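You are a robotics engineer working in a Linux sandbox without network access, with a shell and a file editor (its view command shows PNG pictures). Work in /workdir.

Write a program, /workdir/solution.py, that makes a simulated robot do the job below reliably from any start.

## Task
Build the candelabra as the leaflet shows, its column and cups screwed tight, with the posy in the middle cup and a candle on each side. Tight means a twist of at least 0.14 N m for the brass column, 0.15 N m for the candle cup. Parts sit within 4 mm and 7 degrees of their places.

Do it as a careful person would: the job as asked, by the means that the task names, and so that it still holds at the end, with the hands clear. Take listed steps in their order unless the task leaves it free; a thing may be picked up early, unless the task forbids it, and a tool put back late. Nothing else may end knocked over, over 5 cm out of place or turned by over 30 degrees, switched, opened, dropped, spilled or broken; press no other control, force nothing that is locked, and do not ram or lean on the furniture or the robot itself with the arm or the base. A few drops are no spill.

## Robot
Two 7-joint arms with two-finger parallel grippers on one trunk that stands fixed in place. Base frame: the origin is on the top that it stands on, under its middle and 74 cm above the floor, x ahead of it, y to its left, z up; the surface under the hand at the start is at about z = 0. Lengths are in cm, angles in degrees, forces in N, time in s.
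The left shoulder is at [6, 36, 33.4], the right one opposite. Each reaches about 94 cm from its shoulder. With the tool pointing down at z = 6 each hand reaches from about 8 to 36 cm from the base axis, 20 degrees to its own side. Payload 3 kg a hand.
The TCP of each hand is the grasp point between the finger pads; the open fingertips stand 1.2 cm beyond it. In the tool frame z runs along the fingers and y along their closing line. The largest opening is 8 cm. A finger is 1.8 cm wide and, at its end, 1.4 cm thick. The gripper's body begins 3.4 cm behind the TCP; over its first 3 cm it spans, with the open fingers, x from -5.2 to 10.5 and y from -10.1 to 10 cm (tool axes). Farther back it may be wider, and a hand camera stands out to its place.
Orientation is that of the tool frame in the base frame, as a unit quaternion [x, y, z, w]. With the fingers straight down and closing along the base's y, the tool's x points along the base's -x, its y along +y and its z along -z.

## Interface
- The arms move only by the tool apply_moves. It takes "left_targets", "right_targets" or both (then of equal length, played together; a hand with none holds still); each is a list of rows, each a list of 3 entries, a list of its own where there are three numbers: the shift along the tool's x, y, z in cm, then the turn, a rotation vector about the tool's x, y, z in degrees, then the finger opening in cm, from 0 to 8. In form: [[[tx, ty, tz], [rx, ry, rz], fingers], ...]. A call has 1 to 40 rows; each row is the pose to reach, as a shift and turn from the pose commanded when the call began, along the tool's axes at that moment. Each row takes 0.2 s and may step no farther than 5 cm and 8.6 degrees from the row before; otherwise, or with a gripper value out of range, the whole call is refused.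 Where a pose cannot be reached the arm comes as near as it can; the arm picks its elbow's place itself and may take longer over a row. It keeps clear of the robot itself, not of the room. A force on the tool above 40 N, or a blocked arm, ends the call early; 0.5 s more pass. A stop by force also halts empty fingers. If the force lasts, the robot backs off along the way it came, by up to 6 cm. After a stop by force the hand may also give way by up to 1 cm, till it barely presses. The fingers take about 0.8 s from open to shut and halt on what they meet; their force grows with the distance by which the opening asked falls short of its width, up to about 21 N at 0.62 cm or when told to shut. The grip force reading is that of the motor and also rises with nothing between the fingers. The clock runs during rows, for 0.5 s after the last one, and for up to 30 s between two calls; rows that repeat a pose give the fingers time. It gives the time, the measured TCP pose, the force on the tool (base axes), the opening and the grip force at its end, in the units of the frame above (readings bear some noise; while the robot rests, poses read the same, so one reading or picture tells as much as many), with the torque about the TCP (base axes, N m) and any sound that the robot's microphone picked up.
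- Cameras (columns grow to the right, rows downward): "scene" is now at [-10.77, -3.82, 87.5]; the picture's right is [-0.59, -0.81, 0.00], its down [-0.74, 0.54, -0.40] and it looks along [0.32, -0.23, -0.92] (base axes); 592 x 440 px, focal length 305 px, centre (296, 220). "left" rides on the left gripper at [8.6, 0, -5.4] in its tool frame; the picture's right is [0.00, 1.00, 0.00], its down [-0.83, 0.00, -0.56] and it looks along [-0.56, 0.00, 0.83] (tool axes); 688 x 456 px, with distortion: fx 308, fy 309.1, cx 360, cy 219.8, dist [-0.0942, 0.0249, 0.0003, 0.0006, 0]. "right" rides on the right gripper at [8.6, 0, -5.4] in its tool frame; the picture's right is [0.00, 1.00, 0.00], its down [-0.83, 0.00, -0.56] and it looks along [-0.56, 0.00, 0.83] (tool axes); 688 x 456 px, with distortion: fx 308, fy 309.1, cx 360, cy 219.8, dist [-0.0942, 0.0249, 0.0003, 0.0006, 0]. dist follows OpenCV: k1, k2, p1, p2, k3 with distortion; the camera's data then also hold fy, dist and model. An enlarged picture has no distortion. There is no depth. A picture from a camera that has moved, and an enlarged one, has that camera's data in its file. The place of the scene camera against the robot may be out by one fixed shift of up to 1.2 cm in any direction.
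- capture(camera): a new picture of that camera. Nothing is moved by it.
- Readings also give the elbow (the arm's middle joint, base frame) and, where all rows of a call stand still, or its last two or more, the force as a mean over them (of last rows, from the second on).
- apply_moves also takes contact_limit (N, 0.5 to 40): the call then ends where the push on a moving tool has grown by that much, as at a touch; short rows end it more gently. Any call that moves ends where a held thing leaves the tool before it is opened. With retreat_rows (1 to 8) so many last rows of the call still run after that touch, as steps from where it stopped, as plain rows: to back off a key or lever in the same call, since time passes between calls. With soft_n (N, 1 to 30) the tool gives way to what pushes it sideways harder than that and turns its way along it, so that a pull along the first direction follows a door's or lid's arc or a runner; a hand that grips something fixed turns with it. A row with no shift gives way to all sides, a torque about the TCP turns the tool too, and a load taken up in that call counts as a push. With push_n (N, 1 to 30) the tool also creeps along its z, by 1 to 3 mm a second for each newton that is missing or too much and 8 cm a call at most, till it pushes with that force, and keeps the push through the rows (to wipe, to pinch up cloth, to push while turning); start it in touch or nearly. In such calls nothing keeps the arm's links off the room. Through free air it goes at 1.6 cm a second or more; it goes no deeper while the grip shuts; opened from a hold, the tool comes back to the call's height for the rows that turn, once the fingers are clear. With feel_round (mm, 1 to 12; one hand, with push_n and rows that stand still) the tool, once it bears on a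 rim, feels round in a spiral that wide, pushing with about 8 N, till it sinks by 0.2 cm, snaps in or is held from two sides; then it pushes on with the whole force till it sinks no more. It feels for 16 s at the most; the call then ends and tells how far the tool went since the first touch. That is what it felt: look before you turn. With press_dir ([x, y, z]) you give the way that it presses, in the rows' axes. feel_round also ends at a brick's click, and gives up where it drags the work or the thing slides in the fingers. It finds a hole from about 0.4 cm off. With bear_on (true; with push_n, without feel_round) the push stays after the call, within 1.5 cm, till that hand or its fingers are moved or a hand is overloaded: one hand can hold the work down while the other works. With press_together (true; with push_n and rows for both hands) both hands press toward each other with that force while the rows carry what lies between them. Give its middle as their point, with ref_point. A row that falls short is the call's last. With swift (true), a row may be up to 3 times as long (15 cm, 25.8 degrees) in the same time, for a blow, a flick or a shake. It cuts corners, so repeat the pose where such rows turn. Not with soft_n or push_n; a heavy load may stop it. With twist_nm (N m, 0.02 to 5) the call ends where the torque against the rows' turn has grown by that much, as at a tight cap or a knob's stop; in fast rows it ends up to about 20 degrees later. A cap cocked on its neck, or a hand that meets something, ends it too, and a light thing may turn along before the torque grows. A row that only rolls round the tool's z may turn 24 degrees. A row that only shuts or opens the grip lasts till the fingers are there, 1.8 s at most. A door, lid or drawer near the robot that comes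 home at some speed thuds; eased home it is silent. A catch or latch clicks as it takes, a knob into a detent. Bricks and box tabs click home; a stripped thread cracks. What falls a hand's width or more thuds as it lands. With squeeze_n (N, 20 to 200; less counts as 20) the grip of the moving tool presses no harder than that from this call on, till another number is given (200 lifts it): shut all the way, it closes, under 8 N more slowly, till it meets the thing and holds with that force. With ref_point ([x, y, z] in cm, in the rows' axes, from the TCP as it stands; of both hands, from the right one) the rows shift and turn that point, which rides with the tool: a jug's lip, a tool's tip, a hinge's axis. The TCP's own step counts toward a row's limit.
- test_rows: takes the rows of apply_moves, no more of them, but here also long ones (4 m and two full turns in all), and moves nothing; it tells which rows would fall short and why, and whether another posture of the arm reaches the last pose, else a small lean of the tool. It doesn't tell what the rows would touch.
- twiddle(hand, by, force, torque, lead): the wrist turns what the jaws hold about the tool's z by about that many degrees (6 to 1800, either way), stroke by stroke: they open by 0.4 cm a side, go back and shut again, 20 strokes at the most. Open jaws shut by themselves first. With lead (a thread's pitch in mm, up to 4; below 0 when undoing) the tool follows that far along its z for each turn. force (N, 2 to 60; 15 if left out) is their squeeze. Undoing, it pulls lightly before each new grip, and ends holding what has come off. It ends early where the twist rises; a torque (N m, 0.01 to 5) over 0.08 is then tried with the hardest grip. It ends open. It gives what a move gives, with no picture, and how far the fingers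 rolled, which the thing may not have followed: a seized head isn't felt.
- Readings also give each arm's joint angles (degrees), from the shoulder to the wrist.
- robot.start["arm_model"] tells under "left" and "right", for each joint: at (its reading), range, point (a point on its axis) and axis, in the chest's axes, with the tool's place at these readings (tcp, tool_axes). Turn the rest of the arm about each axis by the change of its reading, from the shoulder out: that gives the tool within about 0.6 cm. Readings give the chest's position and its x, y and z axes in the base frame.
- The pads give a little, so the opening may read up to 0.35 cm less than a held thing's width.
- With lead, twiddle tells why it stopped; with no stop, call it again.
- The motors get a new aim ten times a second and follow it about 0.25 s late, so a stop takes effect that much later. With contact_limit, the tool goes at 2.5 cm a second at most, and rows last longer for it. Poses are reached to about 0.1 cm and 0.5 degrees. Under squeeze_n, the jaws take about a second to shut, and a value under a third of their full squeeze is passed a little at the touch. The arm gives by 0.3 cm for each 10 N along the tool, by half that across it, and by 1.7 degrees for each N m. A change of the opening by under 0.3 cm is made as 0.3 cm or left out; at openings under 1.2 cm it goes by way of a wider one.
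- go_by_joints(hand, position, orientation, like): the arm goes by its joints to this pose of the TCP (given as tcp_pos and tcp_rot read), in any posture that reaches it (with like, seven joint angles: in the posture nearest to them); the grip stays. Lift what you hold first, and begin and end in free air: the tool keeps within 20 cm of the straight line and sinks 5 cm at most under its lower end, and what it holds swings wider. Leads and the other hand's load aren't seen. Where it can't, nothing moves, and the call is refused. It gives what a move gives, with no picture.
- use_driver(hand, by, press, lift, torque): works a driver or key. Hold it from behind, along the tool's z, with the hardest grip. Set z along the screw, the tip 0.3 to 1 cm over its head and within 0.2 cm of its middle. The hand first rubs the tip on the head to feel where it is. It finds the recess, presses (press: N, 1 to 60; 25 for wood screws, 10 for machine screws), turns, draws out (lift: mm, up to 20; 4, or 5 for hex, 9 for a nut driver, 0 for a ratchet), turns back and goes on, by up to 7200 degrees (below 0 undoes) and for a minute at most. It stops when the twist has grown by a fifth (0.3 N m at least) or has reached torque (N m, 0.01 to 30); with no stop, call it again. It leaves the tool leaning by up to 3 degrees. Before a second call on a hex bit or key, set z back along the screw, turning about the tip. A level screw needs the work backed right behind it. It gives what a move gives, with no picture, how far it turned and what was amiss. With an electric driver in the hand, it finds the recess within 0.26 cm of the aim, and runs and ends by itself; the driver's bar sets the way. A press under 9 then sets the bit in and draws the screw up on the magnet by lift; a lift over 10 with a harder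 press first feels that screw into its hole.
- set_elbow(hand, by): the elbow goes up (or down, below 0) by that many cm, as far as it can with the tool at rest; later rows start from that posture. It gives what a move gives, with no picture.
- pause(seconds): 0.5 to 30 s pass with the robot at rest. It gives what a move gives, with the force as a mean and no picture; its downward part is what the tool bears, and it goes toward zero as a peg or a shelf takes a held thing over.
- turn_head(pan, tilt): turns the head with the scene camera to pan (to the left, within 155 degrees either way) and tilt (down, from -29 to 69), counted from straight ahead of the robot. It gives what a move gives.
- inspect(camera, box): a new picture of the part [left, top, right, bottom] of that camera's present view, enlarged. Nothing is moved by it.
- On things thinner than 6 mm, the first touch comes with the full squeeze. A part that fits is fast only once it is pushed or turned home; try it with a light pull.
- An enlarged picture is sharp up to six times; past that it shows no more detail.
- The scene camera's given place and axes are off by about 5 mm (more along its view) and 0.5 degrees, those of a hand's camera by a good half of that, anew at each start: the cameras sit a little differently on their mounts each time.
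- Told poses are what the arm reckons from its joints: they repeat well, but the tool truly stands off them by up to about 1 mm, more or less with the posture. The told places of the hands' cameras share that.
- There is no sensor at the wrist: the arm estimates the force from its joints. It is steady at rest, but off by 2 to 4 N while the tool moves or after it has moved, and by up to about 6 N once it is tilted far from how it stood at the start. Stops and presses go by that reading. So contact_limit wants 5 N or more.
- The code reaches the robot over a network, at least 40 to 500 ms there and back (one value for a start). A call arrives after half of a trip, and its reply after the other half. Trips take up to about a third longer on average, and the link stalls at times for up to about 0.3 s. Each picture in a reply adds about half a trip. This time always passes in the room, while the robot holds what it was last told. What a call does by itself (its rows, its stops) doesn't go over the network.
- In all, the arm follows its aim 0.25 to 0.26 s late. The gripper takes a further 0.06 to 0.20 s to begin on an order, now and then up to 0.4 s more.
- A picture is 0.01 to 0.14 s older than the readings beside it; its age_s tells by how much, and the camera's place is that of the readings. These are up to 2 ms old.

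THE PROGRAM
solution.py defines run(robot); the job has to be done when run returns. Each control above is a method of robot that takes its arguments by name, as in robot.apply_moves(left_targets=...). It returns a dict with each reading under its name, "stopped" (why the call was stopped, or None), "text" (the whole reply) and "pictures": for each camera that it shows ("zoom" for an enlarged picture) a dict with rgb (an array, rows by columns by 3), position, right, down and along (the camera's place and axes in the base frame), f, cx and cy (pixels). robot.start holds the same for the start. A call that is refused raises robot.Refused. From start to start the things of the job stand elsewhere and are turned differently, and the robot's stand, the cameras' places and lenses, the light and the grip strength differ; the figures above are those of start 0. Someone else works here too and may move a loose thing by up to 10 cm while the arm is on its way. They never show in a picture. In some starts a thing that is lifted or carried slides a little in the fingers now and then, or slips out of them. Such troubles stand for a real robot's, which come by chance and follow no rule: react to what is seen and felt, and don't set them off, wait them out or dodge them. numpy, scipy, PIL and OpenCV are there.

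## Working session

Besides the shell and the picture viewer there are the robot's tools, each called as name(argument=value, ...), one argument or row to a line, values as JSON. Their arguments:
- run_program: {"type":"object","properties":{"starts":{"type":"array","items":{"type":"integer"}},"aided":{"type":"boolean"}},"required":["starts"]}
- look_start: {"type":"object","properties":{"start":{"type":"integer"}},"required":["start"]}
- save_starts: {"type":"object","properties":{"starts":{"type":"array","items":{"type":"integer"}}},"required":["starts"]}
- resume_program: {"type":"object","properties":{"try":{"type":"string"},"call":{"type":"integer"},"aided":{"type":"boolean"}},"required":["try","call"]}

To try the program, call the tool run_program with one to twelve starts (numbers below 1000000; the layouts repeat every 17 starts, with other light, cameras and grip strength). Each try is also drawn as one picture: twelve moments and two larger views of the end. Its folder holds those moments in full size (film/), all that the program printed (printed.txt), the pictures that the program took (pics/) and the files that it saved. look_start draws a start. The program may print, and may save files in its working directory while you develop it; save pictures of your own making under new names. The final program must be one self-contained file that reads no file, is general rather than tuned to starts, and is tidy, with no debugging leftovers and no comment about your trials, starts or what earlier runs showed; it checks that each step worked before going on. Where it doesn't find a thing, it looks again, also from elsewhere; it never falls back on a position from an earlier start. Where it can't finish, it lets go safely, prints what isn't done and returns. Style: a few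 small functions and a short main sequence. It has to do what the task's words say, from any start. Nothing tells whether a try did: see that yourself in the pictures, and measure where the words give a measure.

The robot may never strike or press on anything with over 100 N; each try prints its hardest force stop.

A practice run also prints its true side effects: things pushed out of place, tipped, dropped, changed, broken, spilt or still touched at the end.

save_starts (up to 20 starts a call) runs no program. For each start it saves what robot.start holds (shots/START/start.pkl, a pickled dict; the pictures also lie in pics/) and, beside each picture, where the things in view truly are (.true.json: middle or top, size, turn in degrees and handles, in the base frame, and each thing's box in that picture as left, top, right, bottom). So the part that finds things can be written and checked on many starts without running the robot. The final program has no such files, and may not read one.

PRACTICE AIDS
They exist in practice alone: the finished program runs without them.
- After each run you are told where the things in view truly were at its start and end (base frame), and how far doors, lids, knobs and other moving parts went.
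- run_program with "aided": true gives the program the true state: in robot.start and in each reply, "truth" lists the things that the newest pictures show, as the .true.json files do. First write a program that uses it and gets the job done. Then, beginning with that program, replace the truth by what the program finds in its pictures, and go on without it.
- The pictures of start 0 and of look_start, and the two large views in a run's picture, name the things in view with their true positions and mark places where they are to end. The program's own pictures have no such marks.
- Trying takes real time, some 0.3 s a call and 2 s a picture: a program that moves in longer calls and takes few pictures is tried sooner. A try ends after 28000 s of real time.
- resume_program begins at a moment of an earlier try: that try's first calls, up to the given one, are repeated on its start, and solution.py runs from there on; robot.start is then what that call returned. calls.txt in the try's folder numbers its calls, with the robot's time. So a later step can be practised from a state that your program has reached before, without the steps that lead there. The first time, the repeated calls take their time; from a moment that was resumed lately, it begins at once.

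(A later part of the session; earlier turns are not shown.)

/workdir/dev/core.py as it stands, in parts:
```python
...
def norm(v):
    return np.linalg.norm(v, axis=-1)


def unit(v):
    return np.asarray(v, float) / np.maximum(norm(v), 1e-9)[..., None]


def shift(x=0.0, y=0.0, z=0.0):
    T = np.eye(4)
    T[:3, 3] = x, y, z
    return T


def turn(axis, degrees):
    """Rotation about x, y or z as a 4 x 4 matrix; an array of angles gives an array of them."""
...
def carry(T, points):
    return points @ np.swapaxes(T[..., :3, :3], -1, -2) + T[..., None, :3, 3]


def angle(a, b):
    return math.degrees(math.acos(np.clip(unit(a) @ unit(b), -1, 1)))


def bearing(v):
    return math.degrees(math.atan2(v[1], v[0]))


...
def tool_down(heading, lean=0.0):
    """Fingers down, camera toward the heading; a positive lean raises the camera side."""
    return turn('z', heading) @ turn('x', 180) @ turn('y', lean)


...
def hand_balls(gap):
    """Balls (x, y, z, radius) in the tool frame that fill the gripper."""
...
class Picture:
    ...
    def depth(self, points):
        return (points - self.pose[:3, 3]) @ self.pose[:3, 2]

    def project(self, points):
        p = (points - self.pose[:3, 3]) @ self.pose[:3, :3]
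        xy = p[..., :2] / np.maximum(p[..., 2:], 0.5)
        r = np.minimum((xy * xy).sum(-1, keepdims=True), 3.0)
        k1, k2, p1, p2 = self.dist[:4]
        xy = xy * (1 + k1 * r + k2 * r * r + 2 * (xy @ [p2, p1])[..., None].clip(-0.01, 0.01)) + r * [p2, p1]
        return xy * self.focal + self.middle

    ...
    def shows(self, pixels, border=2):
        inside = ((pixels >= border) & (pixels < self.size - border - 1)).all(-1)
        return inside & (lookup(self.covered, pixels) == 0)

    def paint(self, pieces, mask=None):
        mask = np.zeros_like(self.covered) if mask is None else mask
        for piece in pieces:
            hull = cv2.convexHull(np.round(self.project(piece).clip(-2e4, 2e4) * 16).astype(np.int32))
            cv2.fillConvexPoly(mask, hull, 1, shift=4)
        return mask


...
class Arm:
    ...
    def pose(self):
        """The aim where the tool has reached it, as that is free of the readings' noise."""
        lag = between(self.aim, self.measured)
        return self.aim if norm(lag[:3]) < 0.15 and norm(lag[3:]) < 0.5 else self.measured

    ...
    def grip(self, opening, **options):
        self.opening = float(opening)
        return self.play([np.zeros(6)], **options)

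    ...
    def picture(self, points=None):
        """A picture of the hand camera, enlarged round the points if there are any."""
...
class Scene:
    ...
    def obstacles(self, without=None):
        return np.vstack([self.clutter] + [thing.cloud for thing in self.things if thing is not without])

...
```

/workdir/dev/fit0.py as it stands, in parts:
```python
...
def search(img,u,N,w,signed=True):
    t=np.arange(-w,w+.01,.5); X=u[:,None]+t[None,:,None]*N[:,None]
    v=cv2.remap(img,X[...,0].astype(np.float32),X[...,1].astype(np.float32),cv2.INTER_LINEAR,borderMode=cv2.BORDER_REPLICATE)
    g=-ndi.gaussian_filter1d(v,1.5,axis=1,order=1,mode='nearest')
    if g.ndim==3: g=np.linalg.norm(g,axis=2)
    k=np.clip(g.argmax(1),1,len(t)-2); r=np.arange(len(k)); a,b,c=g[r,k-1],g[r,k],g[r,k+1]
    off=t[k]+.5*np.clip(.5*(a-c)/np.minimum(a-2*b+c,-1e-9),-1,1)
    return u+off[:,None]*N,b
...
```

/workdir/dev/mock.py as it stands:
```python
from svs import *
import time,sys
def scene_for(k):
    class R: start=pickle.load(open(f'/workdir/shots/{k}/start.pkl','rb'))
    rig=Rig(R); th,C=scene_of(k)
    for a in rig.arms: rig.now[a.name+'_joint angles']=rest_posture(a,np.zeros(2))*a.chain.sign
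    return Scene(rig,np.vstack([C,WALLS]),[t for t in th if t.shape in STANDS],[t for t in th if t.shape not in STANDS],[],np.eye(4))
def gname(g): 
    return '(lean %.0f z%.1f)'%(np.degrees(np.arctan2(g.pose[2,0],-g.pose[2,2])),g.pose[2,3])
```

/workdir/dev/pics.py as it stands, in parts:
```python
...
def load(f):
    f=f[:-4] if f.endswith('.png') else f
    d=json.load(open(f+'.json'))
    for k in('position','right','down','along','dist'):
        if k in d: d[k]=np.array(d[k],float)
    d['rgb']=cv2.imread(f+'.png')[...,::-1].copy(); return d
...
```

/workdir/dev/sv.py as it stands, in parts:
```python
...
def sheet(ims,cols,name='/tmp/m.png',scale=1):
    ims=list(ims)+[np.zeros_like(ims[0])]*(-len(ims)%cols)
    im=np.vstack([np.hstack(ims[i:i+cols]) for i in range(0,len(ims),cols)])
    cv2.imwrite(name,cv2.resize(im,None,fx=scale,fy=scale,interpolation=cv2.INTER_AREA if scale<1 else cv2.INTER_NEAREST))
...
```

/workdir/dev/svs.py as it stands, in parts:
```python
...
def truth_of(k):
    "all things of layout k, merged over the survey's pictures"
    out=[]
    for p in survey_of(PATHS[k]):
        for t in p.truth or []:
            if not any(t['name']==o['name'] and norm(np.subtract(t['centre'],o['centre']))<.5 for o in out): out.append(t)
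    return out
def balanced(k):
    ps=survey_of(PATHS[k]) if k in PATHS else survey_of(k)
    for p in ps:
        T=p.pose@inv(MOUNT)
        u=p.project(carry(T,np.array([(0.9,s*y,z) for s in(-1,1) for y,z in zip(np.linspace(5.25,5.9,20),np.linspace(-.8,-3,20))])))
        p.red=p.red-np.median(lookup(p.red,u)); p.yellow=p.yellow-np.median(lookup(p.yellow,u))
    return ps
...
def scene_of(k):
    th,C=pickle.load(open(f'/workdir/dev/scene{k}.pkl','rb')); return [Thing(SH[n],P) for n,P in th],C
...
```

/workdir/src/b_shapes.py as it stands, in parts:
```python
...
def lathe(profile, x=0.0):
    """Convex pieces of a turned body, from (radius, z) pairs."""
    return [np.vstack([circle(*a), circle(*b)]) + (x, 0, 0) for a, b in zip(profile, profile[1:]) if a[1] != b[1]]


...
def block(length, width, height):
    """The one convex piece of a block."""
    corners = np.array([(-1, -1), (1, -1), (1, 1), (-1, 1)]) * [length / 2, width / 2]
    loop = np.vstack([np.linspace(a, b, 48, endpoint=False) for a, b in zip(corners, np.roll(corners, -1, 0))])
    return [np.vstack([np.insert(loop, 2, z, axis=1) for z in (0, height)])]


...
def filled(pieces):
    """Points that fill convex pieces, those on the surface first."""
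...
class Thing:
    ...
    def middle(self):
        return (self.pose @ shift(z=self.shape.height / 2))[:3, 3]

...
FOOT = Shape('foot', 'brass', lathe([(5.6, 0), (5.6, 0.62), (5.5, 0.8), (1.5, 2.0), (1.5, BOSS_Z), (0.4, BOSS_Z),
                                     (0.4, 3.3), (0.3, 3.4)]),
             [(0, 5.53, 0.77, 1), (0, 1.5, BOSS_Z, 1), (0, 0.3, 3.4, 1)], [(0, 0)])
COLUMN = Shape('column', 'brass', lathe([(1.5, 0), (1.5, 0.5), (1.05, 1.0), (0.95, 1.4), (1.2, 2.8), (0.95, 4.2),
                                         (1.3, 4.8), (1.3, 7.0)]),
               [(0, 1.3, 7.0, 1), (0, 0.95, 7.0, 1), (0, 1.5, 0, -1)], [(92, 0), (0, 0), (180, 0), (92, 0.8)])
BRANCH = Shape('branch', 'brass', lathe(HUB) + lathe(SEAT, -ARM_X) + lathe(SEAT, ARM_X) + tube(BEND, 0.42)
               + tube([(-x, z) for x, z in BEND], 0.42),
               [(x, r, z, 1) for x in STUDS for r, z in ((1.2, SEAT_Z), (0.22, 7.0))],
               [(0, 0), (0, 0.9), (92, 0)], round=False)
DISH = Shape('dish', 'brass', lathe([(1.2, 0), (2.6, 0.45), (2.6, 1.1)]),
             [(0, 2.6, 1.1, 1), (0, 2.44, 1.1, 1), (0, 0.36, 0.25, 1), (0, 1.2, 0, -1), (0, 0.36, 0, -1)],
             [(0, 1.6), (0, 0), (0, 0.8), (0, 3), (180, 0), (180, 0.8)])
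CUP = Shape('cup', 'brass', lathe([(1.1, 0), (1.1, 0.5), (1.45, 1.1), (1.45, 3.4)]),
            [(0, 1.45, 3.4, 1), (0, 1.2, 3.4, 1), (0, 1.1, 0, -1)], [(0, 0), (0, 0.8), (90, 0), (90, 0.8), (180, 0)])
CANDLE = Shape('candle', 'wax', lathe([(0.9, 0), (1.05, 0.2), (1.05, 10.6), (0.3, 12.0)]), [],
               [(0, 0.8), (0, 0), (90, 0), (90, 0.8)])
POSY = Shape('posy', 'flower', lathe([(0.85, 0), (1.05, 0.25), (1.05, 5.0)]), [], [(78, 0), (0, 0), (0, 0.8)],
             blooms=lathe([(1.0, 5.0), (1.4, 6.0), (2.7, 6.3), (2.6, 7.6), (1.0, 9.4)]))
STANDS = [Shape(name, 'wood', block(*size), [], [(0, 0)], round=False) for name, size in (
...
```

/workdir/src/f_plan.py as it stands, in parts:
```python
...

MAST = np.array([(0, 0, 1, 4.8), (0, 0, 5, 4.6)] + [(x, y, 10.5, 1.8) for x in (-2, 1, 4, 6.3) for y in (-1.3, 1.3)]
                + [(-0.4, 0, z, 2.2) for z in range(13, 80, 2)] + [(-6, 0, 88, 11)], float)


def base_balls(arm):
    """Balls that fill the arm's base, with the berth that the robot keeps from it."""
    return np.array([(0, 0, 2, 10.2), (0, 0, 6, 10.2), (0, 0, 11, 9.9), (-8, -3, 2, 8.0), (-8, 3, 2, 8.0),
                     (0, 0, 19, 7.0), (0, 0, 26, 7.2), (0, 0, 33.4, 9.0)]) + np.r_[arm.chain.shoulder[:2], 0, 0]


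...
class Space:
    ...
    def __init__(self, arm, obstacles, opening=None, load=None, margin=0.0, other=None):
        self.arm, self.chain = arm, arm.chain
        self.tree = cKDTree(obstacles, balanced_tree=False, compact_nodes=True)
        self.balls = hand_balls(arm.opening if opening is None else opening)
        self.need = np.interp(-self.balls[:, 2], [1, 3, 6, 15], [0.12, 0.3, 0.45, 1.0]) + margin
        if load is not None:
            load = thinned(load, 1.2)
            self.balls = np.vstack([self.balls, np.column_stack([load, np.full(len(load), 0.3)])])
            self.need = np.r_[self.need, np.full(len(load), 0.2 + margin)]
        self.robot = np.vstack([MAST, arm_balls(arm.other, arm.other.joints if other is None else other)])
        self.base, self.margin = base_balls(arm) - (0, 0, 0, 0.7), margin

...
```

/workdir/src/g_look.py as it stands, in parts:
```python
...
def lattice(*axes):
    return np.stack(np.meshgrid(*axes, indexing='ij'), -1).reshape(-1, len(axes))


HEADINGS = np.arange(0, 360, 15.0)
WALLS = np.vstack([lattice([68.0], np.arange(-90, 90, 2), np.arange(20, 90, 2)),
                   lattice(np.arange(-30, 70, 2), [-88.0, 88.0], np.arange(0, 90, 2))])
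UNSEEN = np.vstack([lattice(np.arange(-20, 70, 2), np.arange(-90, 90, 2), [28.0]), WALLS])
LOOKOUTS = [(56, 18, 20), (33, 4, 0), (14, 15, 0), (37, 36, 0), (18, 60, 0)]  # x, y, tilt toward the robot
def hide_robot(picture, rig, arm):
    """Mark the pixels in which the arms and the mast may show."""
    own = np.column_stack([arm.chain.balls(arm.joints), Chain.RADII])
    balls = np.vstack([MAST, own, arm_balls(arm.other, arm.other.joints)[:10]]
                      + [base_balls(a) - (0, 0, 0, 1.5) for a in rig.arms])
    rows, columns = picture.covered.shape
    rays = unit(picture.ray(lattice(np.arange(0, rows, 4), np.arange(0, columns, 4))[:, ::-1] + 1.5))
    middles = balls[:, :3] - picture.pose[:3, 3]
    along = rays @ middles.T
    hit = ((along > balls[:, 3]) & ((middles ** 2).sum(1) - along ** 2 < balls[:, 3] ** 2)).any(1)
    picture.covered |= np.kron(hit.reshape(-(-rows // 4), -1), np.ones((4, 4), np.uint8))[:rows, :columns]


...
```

View /tmp/m.png

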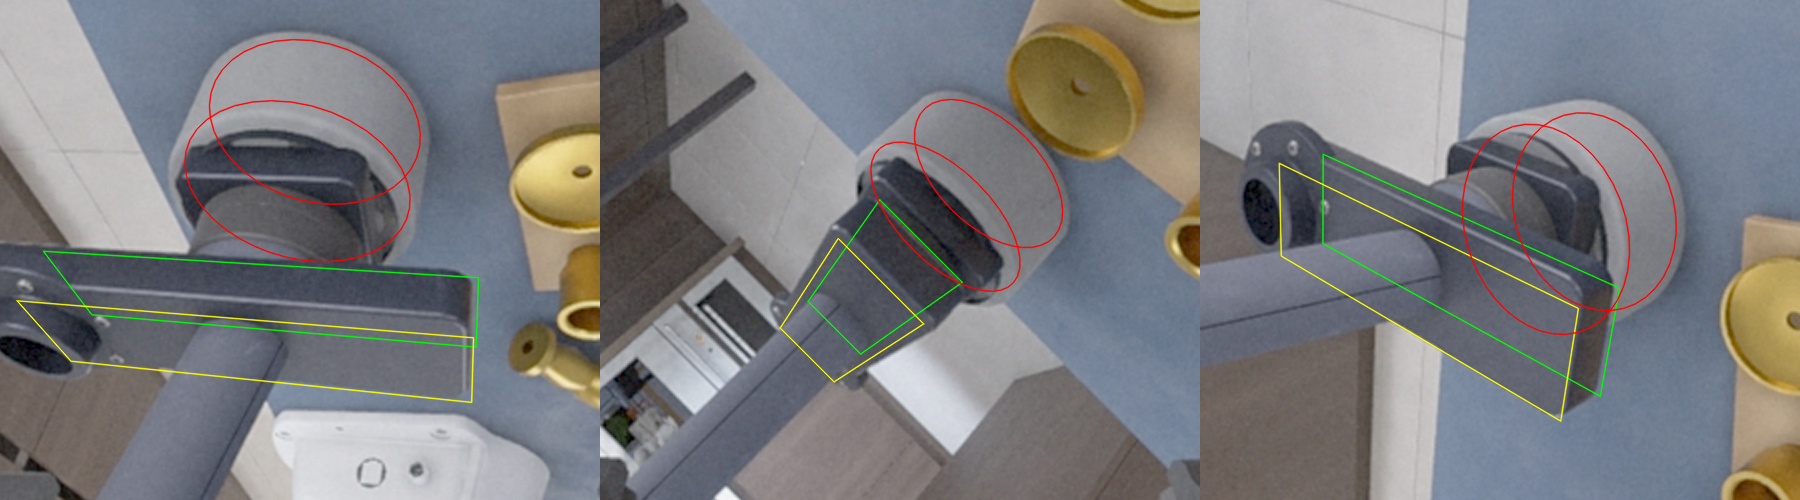

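```bash
cd /workdir && cat > /tmp/a.py <<'EOF'
from mock import *
import re
d=pickle.load(open('dev/probe.pkl','rb'))
sc=scene_for(13); H=hand_balls(8.)
for own,P,txt,*rest in d:
    m=re.search(r'row (\d+): ([^;]*); short by ([\d.]+)',txt)
    if not m: print(own,txt[:60]); continue
    k=int(m.group(1))-1; T=P[k]; step=norm(P[1,:3,3]-P[0,:3,3]); dirn=unit(P[1,:3,3]-P[0,:3,3])
    T=shift(*(-dirn*float(m.group(3))))@T
    pts=carry(T,H[:,:3]); c=np.array([6,36.]) if abs(P[-1,1,3]-36)<20 else np.array([6,-36.]) if abs(P[-1,1,3]+36)<20 else np.zeros(2)
    r=norm(pts[:,:2]-c)-H[:,3]; j=np.argmin(r+100*(pts[:,2]>19))
    print(txt[:5],c,m.group(2)[-12:],'az %.0f'%bearing(pts[j,:2]-c),'r %.1f z %.1f'%(r[j],pts[j,2]),H[j].round(1),'lean %.0f'%angle(T[:3,2],-UP))
EOF
./py /tmp/a.py
```

```text
right [ 6. 36.] robot's body az -84 r 10.6 z 13.7 [ 0.  -8.2 -5.7  2.3] lean 0
right [ 6. 36.] robot's body az -77 r 9.9 z 13.7 [ 0.  -8.2 -5.7  2.3] lean 0
right [ 6. 36.] robot's body az -61 r 10.3 z 8.1 [ 8.9  0.7 -6.6  2.2] lean 0
right [ 6. 36.] robot's body az -19 r 10.2 z 13.6 [ 0.   8.2 -5.7  2.3] lean 11
right [ 6. 36.] robot's body az -56 r 10.4 z 7.2 [ 0.   8.2 -5.7  2.3] lean 0
right [ 6. 36.] robot's body az -32 r 10.5 z 12.6 [ 0.   8.2 -5.7  2.3] lean 36
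right [ 6. 36.] he other arm az -56 r 9.5 z 18.9 [ 0.   5.8 -2.9  1.2] lean 0
right [ 6. 36.] robot's body az -27 r 10.2 z 14.1 [-4.1  1.  -5.4  1.6] lean 12
right [ 6. 36.] he other arm az -36 r 12.9 z 18.9 [ 0.  -5.8 -2.9  1.2] lean 0
right [ 6. 36.] robot's body az -36 r 10.2 z 8.7 [-4.1 -1.  -7.7  1.6] lean 6
right [ 6. 36.] robot's body az 9 r 10.2 z 13.3 [ 0.   8.2 -5.7  2.3] lean 22
right [ 6. 36.] robot's body az -45 r 10.0 z 9.8 [ 0.   7.6 -8.3  2.7] lean 0
right [ 6. 36.] he other arm az -39 r 32.6 z 17.3 [  0.    0.  -19.5   5. ] lean 36
right [ 6. 36.] robot's body az -90 r 10.7 z 8.0 [ 0.   7.6 -8.3  2.7] lean 39
right [ 6. 36.] he other arm az -50 r 13.4 z 14.8 [-4.1  1.  -7.7  1.6] lean 11
right [ 6. 36.] robot's body az -81 r 10.3 z 7.2 [ 0.   8.2 -5.7  2.3] lean 0
right [ 6. 36.] robot's body az -56 r 10.1 z 6.9 [-4.1  1.  -5.4  1.6] lean 0
right [ 6. 36.] he other arm az -30 r 11.5 z 18.9 [ 0.   5.8 -2.9  1.2] lean 0
right [ 6. 36.] robot's body az -28 r 10.6 z 7.0 [ 0.  -8.2 -5.7  2.3] lean 17
right [ 6. 36.] he other arm az -86 r 10.0 z 18.0 [ 0.   5.8 -2.9  1.2] lean 47
right [ 6. 36.] robot's body az -23 r 10.3 z 14.6 [ 8.9 -0.7 -6.6  2.2] lean 0
right [ 6. 36.] he other arm az -39 r 10.2 z 18.9 [ 0.   5.8 -2.9  1.2] lean 1
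right [ 6. 36.] robot's body az -16 r 9.9 z 13.7 [ 0.  -8.2 -5.7  2.3] lean 0
right [ 6. 36.] he other arm az -38 r 10.8 z 18.9 [ 0.   5.8 -2.9  1.2] lean 3
right [ 6. 36.] he other arm az -36 r 16.0 z 15.6 [0.3 4.7 0.4 0.7] lean 0
right [ 6. 36.] robot's body az -83 r 9.6 z 9.8 [ 0.   7.6 -8.3  2.7] lean 0
right [ 6. 36.] robot's body az -17 r 10.6 z 9.4 [ 0.   7.6 -8.3  2.7] lean 17
right [ 6. 36.] robot's body az -39 r 11.5 z 9.7 [ 0.  -7.6 -8.3  2.7] lean 8
right [ 6. 36.] he other arm az -19 r 9.9 z 6.9 [-4.1  1.  -5.4  1.6] lean 0
right [ 6. 36.] robot's body az -46 r 10.5 z 14.6 [-4.1 -1.  -5.4  1.6] lean 25
right [ 6. 36.] he other arm az -93 r 10.9 z 18.8 [ 0.  -5.8 -2.9  1.2] lean 13
right [ 6. 36.] robot's body az -49 r 10.4 z 7.2 [ 0.   8.2 -5.7  2.3] lean 2
right [ 6. 36.] robot's body az -50 r 8.8 z 18.7 [  0.    0.  -19.5   5. ] lean 28
right [ 6. 36.] robot's body az -34 r 10.7 z 6.7 [ 0.   8.2 -5.7  2.3] lean 24
right [ 6. 36.] robot's body az -17 r 10.7 z 9.0 [ 0.   7.6 -8.3  2.7] lean 25
right [ 6. 36.] he other arm az -86 r 10.2 z 18.9 [ 0.   5.8 -2.9  1.2] lean 0
right [ 6. 36.] robot's body az -34 r 10.2 z 6.3 [ 0.   8.2 -5.7  2.3] lean 33
right [ 6. 36.] robot's body az -36 r 10.7 z 6.8 [ 0.   8.2 -5.7  2.3] lean 21
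right [ 6. 36.] robot's body az -45 r 10.6 z 7.0 [ 0.  -8.2 -5.7  2.3] lean 17
right [ 6. 36.] he other arm az -34 r 10.3 z 18.6 [ 0.  -5.8 -2.9  1.2] lean 28
right [ 6. 36.] robot's body az -29 r 10.8 z 8.4 [ 0.   7.6 -8.3  2.7] lean 34
right [ 6. 36.] he other arm az -26 r 10.8 z 18.8 [ 0.   5.8 -2.9  1.2] lean 14
right [ 6. 36.] robot's body az -66 r 9.7 z 15.5 [ 8.9 -0.7 -6.6  2.2] lean 6
right [ 6. 36.] robot's body az -61 r 10.6 z 6.1 [ 0.   8.2 -5.7  2.3] lean 36
right [ 6. 36.] robot's body az -11 r 10.3 z 7.2 [ 0.  -8.2 -5.7  2.3] lean 2
right [ 6. 36.] robot's body az -56 r 10.3 z 14.6 [ 8.9  0.7 -6.6  2.2] lean 0
right [  6. -36.] robot's body az -63 r 9.4 z 6.7 [ 0.   8.2 -5.7  2.3] lean 25
right [  6. -36.] robot's body az 106 r 12.4 z 9.8 [ 0.  -7.6 -8.3  2.7] lean 5
right [  6. -36.] robot's body az -114 r 12.2 z 1.5 [ 0.3 -4.7  0.4  0.7] lean 49
right [  6. -36.] robot's body az -107 r 32.0 z 7.9 [ 8.9 -0.7 -6.6  2.2] lean 1
right [  6. -36.] robot's body az -60 r 8.8 z 1.4 [ 0.3 -4.7  0.4  0.7] lean 47
right [  6. -36.] robot's body az 94 r 12.1 z 15.8 [0.3 4.7 0.4 0.7] lean 33
right [  6. -36.] robot's body az -36 r 31.4 z 16.0 [  0.    0.  -19.5   5. ] lean 42
right [  6. -36.] robot's body az -67 r 34.4 z 7.3 [ 8.9 -0.7 -6.6  2.2] lean 5
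right [  6. -36.] robot's body az -3 r 9.5 z 12.4 [ 8.9 -0.7 -6.6  2.2] lean 44
right [  6. -36.] robot's body az -44 r 19.1 z 18.4 [-4.1  1.  -5.4  1.6] lean 32
right [  6. -36.] robot's body az -23 r 9.3 z 12.4 [ 8.9 -0.7 -6.6  2.2] lean 43
right [  6. -36.] he shoulder) az -67 r 25.2 z 14.8 [  0.    0.  -14.5   5. ] lean 24
right [  6. -36.] robot's body az -71 r 7.4 z 18.0 [  0.    0.  -19.5   5. ] lean 32
right [  6. -36.] robot's body az 67 r 10.2 z 6.8 [ 0.   8.2 -5.7  2.3] lean 21
right [  6. -36.] robot's body az -14 r 9.9 z 7.1 [ 0.   8.2 -5.7  2.3] lean 13
right [  6. -36.] robot's body az 91 r 43.6 z 15.8 [  0.    0.  -14.5   5. ] lean 10
right [  6. -36.] robot's body az -65 r 9.1 z 5.2 [ 0.   8.2 -5.7  2.3] lean 50
```

```bash
cd /workdir && cat > /tmp/a.py <<'EOF'
from mock import *
ims=[]
for k in (7,2,6,10):
    t=[t for t in truth_of(k) if 'posy' in t['name']][0]; print({a:b for a,b in t.items() if a!='box'})
    ps=balanced(k); th=[x for x in scene_of(k)[0] if x.shape is POSY][0]
    c=np.array([t['centre']]); good=[p for p in ps if p.shows(p.project(c),30)[0]]
    good.sort(key=lambda p:p.depth(c)[0])
    for p in (good+good)[:4]:
        u=p.project(c)[0].astype(int); im=p.rgb[...,::-1].astype(np.uint8)
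        im=cv2.copyMakeBorder(im,50,50,50,50,0)[u[1]:u[1]+100,u[0]:u[0]+100]
        ims.append(cv2.resize(im,None,fx=3,fy=3,interpolation=cv2.INTER_CUBIC))
sheet(ims,4)
EOF
./py /tmp/a.py
```

```text
{'name': 'taped posy', 'centre': [5.8, -12.8, 4.7], 'size': [5.7, 5.5, 9.4], 'yaw': -106.0, 'tilt': 0, 'foot_top_z': [0.0, 9.4]}
{'name': 'taped posy', 'centre': [9.2, -17.9, 1.9], 'size': [5.7, 5.5, 9.4], 'yaw': 113.0, 'tilt': 78, 'foot_top_z': [-2.9, 6.7]}
{'name': 'taped posy', 'centre': [18.2, -11.9, 1.9], 'size': [5.7, 5.5, 9.4], 'yaw': -118.0, 'tilt': 78, 'foot_top_z': [-2.9, 6.7]}
{'name': 'taped posy', 'centre': [9.2, 4.9, 1.9], 'size': [5.7, 5.5, 9.4], 'yaw': 94.0, 'tilt': 78, 'foot_top_z': [-2.9, 6.7]}
```

View /tmp/m.png

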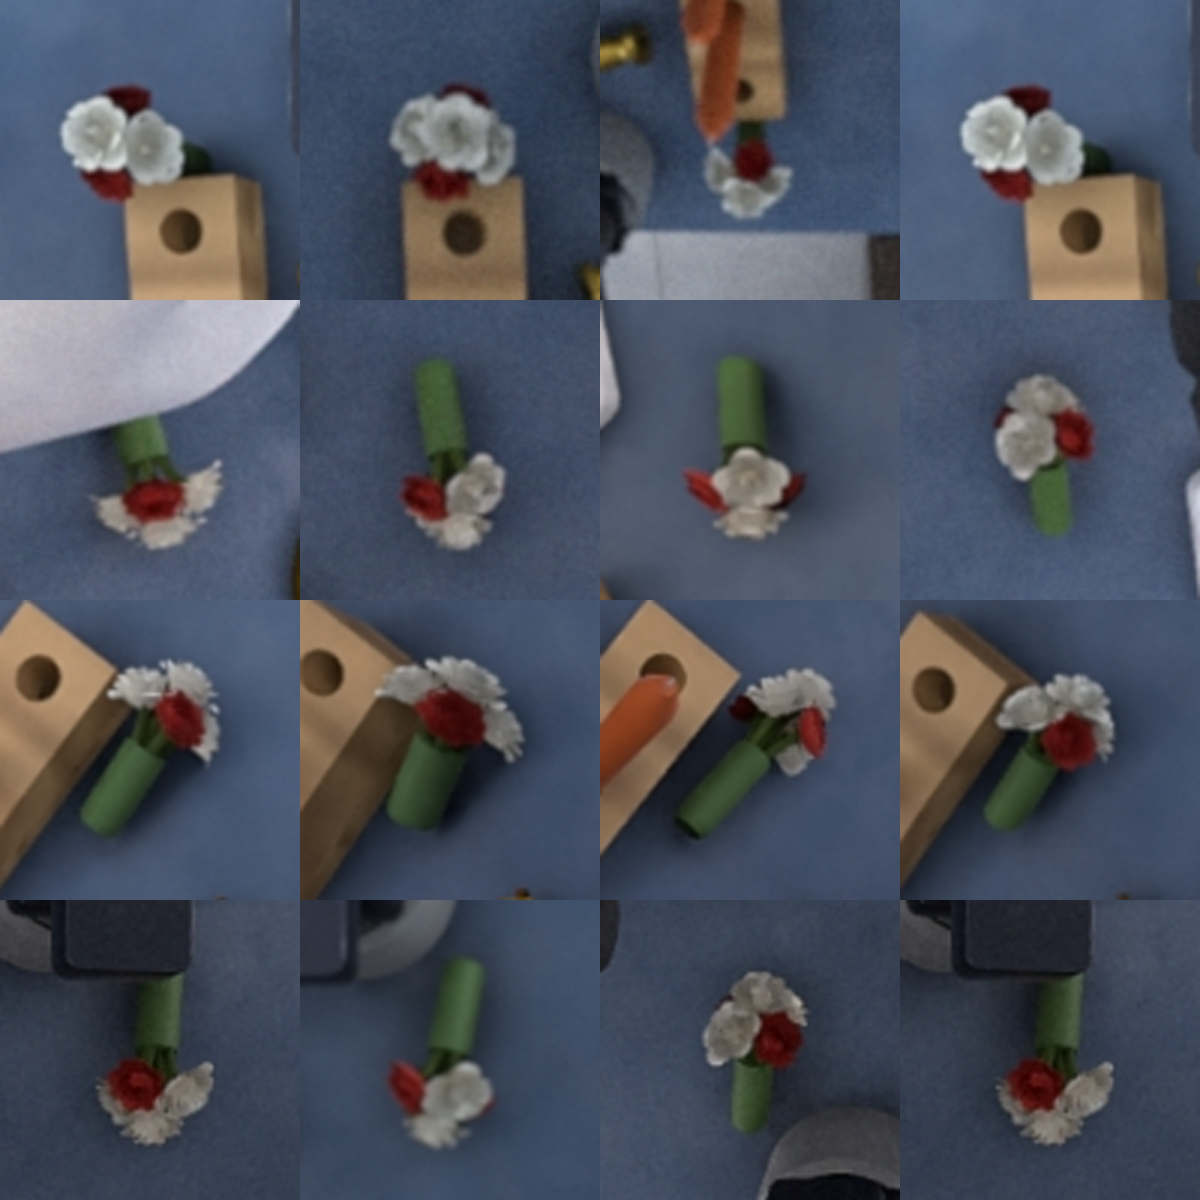

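```bash
cd /workdir && python3 - <<'EOF'
import re
def sub(f,a,b):
    s=open(f).read(); assert a in s,(f,a); open(f,'w').write(s.replace(a,b))
sub('src/b_shapes.py','(2.7, 6.3), (2.6, 7.6), (1.0, 9.4)','(2.3, 6.3), (2.45, 7.6), (1.0, 9.4)')
sub('src/f_plan.py','''MAST = np.array([(0, 0, 1, 4.8), (0, 0, 5, 4.6)] + [(x, y, 10.5, 1.8) for x in (-2, 1, 4, 6.3) for y in (-1.3, 1.3)]
                + [(-0.4, 0, z, 2.2) for z in range(13, 80, 2)] + [(-6, 0, 88, 11)], float)
''','''MAST = np.array([(-0.4, 0, z, 2.2) for z in range(11, 80, 2)] + [(-6, 0, 88, 11)])
MAST_FOOT = lathe([(5.2, 0), (5.2, 3.5), (4.4, 3.6), (4.4, 5.5), (2.8, 5.6), (2.8, 8.7)]) + [
    block(18.6, 4.5, 2)[0] + (-1.8, 0, 8.7)]
''')
sub('src/f_plan.py','''    return np.array([(0, 0, 2, 10.2), (0, 0, 6, 10.2), (0, 0, 11, 9.9), (-8, -3, 2, 8.0), (-8, 3, 2, 8.0),
                     (0, 0, 19, 7.0), (0, 0, 26, 7.2), (0, 0, 33.4, 9.0)])''','''    return np.array([(0, 0, 3, 9.8), (0, 0, 7, 9.8), (0, 0, 11.5, 9.8), (-8, -3, 2, 7.5), (-8, 3, 2, 7.5),
                     (0, 0, 19, 7.0), (0, 0, 26, 7.2), (0, 0, 33.4, 9.0)])''')
sub('src/f_plan.py','base_balls(arm) - (0, 0, 0, 0.7)','base_balls(arm) - (0, 0, 0, 0.9)')
sub('src/g_look.py','''WALLS = np.vstack([lattice([68.0], np.arange(-90, 90, 2), np.arange(20, 90, 2)),
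                   lattice(np.arange(-30, 70, 2), [-88.0, 88.0], np.arange(0, 90, 2))])
UNSEEN = np.vstack([lattice(np.arange(-20, 70, 2), np.arange(-90, 90, 2), [28.0]), WALLS])''','''FIXTURES = np.vstack([filled(MAST_FOOT), lattice([68.0], np.arange(-90, 90, 2), np.arange(20, 90, 2)),
                      lattice(np.arange(-30, 70, 2), [-88.0, 88.0], np.arange(0, 90, 2))])
UNSEEN = np.vstack([lattice(np.arange(-20, 70, 2), np.arange(-90, 90, 2), [28.0]), FIXTURES])''')
sub('src/g_look.py','''    picture.covered |= np.kron''','''    picture.paint([piece for piece in MAST_FOOT if picture.depth(piece).min() > 1], picture.covered)
    picture.covered |= np.kron''')
sub('dev/mock.py','WALLS','FIXTURES')
EOF
cat > src/j_grips.py <<'EOF'


# ---------------------------------------------------------------- choosing grips and ways

@dataclass(eq=False)
class Grip:
    pose: np.ndarray  # of the tool, in the part's frame
    width: float
    cost: float
    fits: bool  # whether the part can be put in its place with it


def grips(z, width, leans, back=0.0, cost=0.0, fits=False, frame=np.eye(4)):
    """Grips across the part's axis at the height z, the fingers leaning either way from it and drawn back."""
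    return [Grip(shift(z=z) @ frame @ tool_down(0, lean) @ shift(z=-back), width, cost + back + abs(lean) / 90, fits)
            for lean in sorted({*leans, *np.negative(leans)})]


ACROSS, ENDWISE = turn('z', 90), turn('x', 90)
GRIPS = {
    FOOT: grips(3.25, 3.0, [0, 10], fits=True),
    COLUMN: grips(6.0, 2.6, [0], fits=True) + grips(5.9, 2.6, [20, 60, 75, 90, 110], 0.1)
    + grips(5.9, 2.6, [42, 52, 130], 0.5) + grips(3.5, 7.0, [0], 0.5, 3.0, frame=ENDWISE),
    BRANCH: grips(4.3, 1.8, [0, 15], fits=True) + grips(5.95, 2.4, [0, 20, 50, 65, 80, 95], 0.5, 0.5, True, ACROSS)
    + grips(2.5, 2.5, [60, 75, 90, 105, 120], 0.2, 1.0, frame=ACROSS),
    DISH: grips(1.0, 5.2, [0, 15], fits=True) + grips(0.9, 5.2, [0, 25, 35, 45], 0.55, 0.3, True),
    CUP: grips(2.5, 2.9, [0], fits=True) + grips(2.3, 2.9, [15, 70, 90, 110], 0.2)
    + grips(2.3, 2.9, [30, 42, 52, 130], 0.55) + grips(1.7, 3.4, [0], 0.4, 2.0, frame=ENDWISE),
    CANDLE: grips(9.6, 2.1, [0, 20, 40], fits=True) + grips(7.5, 2.1, [60, 75, 90, 110], 0.3, 0.3, True),
    POSY: grips(3.9, 2.1, [62, 75, 85, 95], 0.3, fits=True) + grips(3.0, 2.1, [50, 65, 80, 110, 125], 0.5, 1.0),
}
HOVER, SPARE, ROLLS = 6.0, 1.2, [-22, -45, -22, 0, 22, 45]


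def opening_for(width):
    return min(width + SPARE, 8.0)


def spun(thing):
    """The poses in which the thing looks as it does now."""
    return thing.pose @ turn('z', HEADINGS if thing.shape.round else [0, 180])


def ways(scene, poses, grips, obstacles, rise, rolls=()):
    """How the arms can take a part from one of the poses or leave it there: {(arm, grip): Plan}.

    A plan's poses are the grip, half drawn back, drawn back, raised, and then the grip rolled by the rolls.
    """
    found = {}
    for arm, width in itertools.product(scene.rig.arms, sorted({grip.width for grip in grips})):
        some = [grip for grip in grips if grip.width == width]
        tools = np.vstack([poses @ grip.pose for grip in some])
        path = [tools, tools @ shift(z=-HOVER / 2), tools @ shift(z=-HOVER), shift(z=rise) @ tools]
        path += [tools @ turn('z', roll) for roll in rolls]
        space = scene.space(arm, poses[0, :3, 3], obstacles, opening_for(width))
        plans = space.plans(np.stack(path, 1), 4 * abs(tools[:, 2, 1]), np.arange(len(tools)) // len(poses))
        found.update({(arm, some[group]): plan for group, plan in plans.items()})
    return found
EOF
cat > /tmp/e.py <<'EOF'
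from mock import *
ORD=[FOOT,COLUMN,BRANCH,DISH,CUP,POSY,CANDLE]
for k in map(int,sys.argv[1:]):
    sc=scene_for(k); out=[]; t=time.time()
    for th in sc.loose:
        if th.shape is POSY and th.pose[2,2]<.9: th.pose=shift(z=-.33)@th.pose
    for th in sorted(sc.loose,key=lambda t:ORD.index(t.shape)):
        W=ways(sc,spun(th),GRIPS[th.shape],sc.obstacles(th),2.8 if th.shape in (BRANCH,CANDLE) else 1)
        fit=[p.cost for (a,g),p in W.items() if g.fits]
        out.append(f"{th.shape.name}:{len(W)}/{min([p.cost for p in W.values()],default=0):.1f}"+('' if fit else '*')+('' if W else ' NONE %s'%th.middle.round(1)))
        if th.shape in (COLUMN,BRANCH): sc.loose.remove(th)
    print(k,'%.0fs'%(time.time()-t),*out)
EOF
./build; (./py /tmp/e.py 0 1 2 3 4 5 6 7 8 > /tmp/e1.txt &  ./py /tmp/e.py 9 10 11 12 13 14 15 16 > /tmp/e2.txt; wait); cat /tmp/e1.txt /tmp/e2.txt
```

```text
0 15s foot:6/2.5 column:2/3.3* branch:11/3.4 dish:4/3.2 dish:16/2.3 dish:16/2.3 cup:14/2.2 cup:14/2.0 cup:14/2.2 posy:12/4.2 candle:14/2.1 candle:7/2.5
1 17s foot:4/4.4 column:4/3.3* branch:10/2.2 dish:18/2.1 dish:18/2.2 dish:18/2.2 cup:11/2.6* cup:13/2.5 cup:14/2.3 posy:14/4.8 candle:8/2.2 candle:9/1.9
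2 16s foot:6/2.6 column:4/5.1* branch:14/2.0 dish:17/2.3 dish:17/2.6 dish:16/2.4 cup:13/2.6 cup:14/2.2 cup:14/2.2 posy:4/7.6 candle:18/2.5 candle:18/1.9
3 13s foot:6/2.2 column:8/3.1* branch:19/2.0 dish:14/2.7 dish:6/3.5 dish:14/3.0 cup:13/2.5 cup:14/2.1 cup:14/2.1 posy:0/0.0* NONE [  4.  -19.7   2. ] candle:17/2.5 candle:17/2.0
4 10s foot:1/7.2 column:7/2.9* branch:14/3.5 dish:12/2.3 dish:18/2.2 dish:16/2.4 cup:14/2.2 cup:3/3.6* cup:14/2.3 posy:0/0.0* NONE [  7.3 -50.3   2. ] candle:7/2.2 candle:9/1.9
5 10s foot:6/2.2 column:13/2.8* branch:2/3.7* dish:7/4.0 dish:13/3.1 dish:8/3.8 cup:14/2.1 cup:7/3.0* cup:14/2.1 posy:29/2.4 candle:15/2.1 candle:17/1.9
6 7s foot:6/2.6 column:18/2.6* branch:24/2.5 dish:8/4.6 dish:1/8.4 dish:6/3.4 cup:13/2.4 cup:14/2.3 cup:14/2.6 posy:0/0.0* NONE [ 18.3 -12.2   2. ] candle:17/2.1 candle:15/2.1
7 11s foot:6/2.2 column:0/0.0* NONE [11.3 -2.5  1.4] branch:15/2.0 dish:15/3.3 dish:16/2.6 dish:6/4.9 cup:11/3.4* cup:13/2.7 cup:14/2.1 posy:0/0.0* NONE [  5.8 -13.1   4.7] candle:13/2.3 candle:18/1.9
8 13s foot:6/2.3 column:16/2.7* branch:8/2.1 dish:13/3.7 dish:8/3.8 dish:16/2.6 cup:13/2.3 cup:14/2.1 cup:14/2.1 posy:3/6.0* candle:17/2.0 candle:17/1.9
9 15s foot:6/2.1 column:0/0.0* NONE [7.7 0.4 1.4] branch:19/1.9 dish:14/3.1 dish:16/2.7 dish:12/3.6 cup:3/3.2* cup:13/2.4 cup:14/2.1 posy:26/3.9 candle:15/2.4 candle:18/1.9
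10 13s foot:6/2.1 column:14/2.8* branch:16/2.0 dish:16/3.0 dish:12/3.2 dish:12/2.8 cup:13/2.3 cup:14/2.2 cup:4/3.1* posy:0/0.0* NONE [8.9 4.8 2. ] candle:17/1.9 candle:17/2.0
11 10s foot:6/2.4 column:8/2.8* branch:20/1.9 dish:12/3.4 dish:14/2.9 dish:0/0.0* NONE [21.6 37.   2.2] cup:14/2.7 cup:14/2.1 cup:5/3.7* posy:7/3.8 candle:18/2.0 candle:17/1.9
12 14s foot:6/2.1 column:4/2.6* branch:15/2.1 dish:9/3.2 dish:16/3.0 dish:17/2.7 cup:13/2.2 cup:14/2.0 cup:14/2.1 posy:12/3.0 candle:15/2.1 candle:16/1.9
13 12s foot:6/2.1 column:20/2.6* branch:6/2.5* dish:18/2.3 dish:18/3.0 dish:10/3.6 cup:5/3.2* cup:12/2.3 cup:14/2.2 posy:12/3.1 candle:18/2.1 candle:16/2.0
14 10s foot:6/2.3 column:0/0.0* NONE [ 1.5 23.2  1.4] branch:17/2.0 dish:8/4.1 dish:7/3.8 dish:2/3.9 cup:15/2.8* cup:14/2.2 cup:14/2.2 posy:28/2.3 candle:17/2.0 candle:17/1.9
15 12s foot:6/2.9 column:9/3.0* branch:20/2.3 dish:12/3.5 dish:16/2.8 dish:10/3.8 cup:14/2.1 cup:13/2.5 cup:14/2.1 posy:0/0.0* NONE [  7.9 -21.5   2. ] candle:18/2.1 candle:17/1.9
16 10s foot:6/2.5 column:9/4.6* branch:27/2.4 dish:16/2.8 dish:7/4.1 dish:0/0.0* NONE [24.5 36.5  2.2] cup:14/2.7 cup:14/2.2 cup:13/3.1 posy:22/2.3 candle:17/1.9 candle:18/2.0
```

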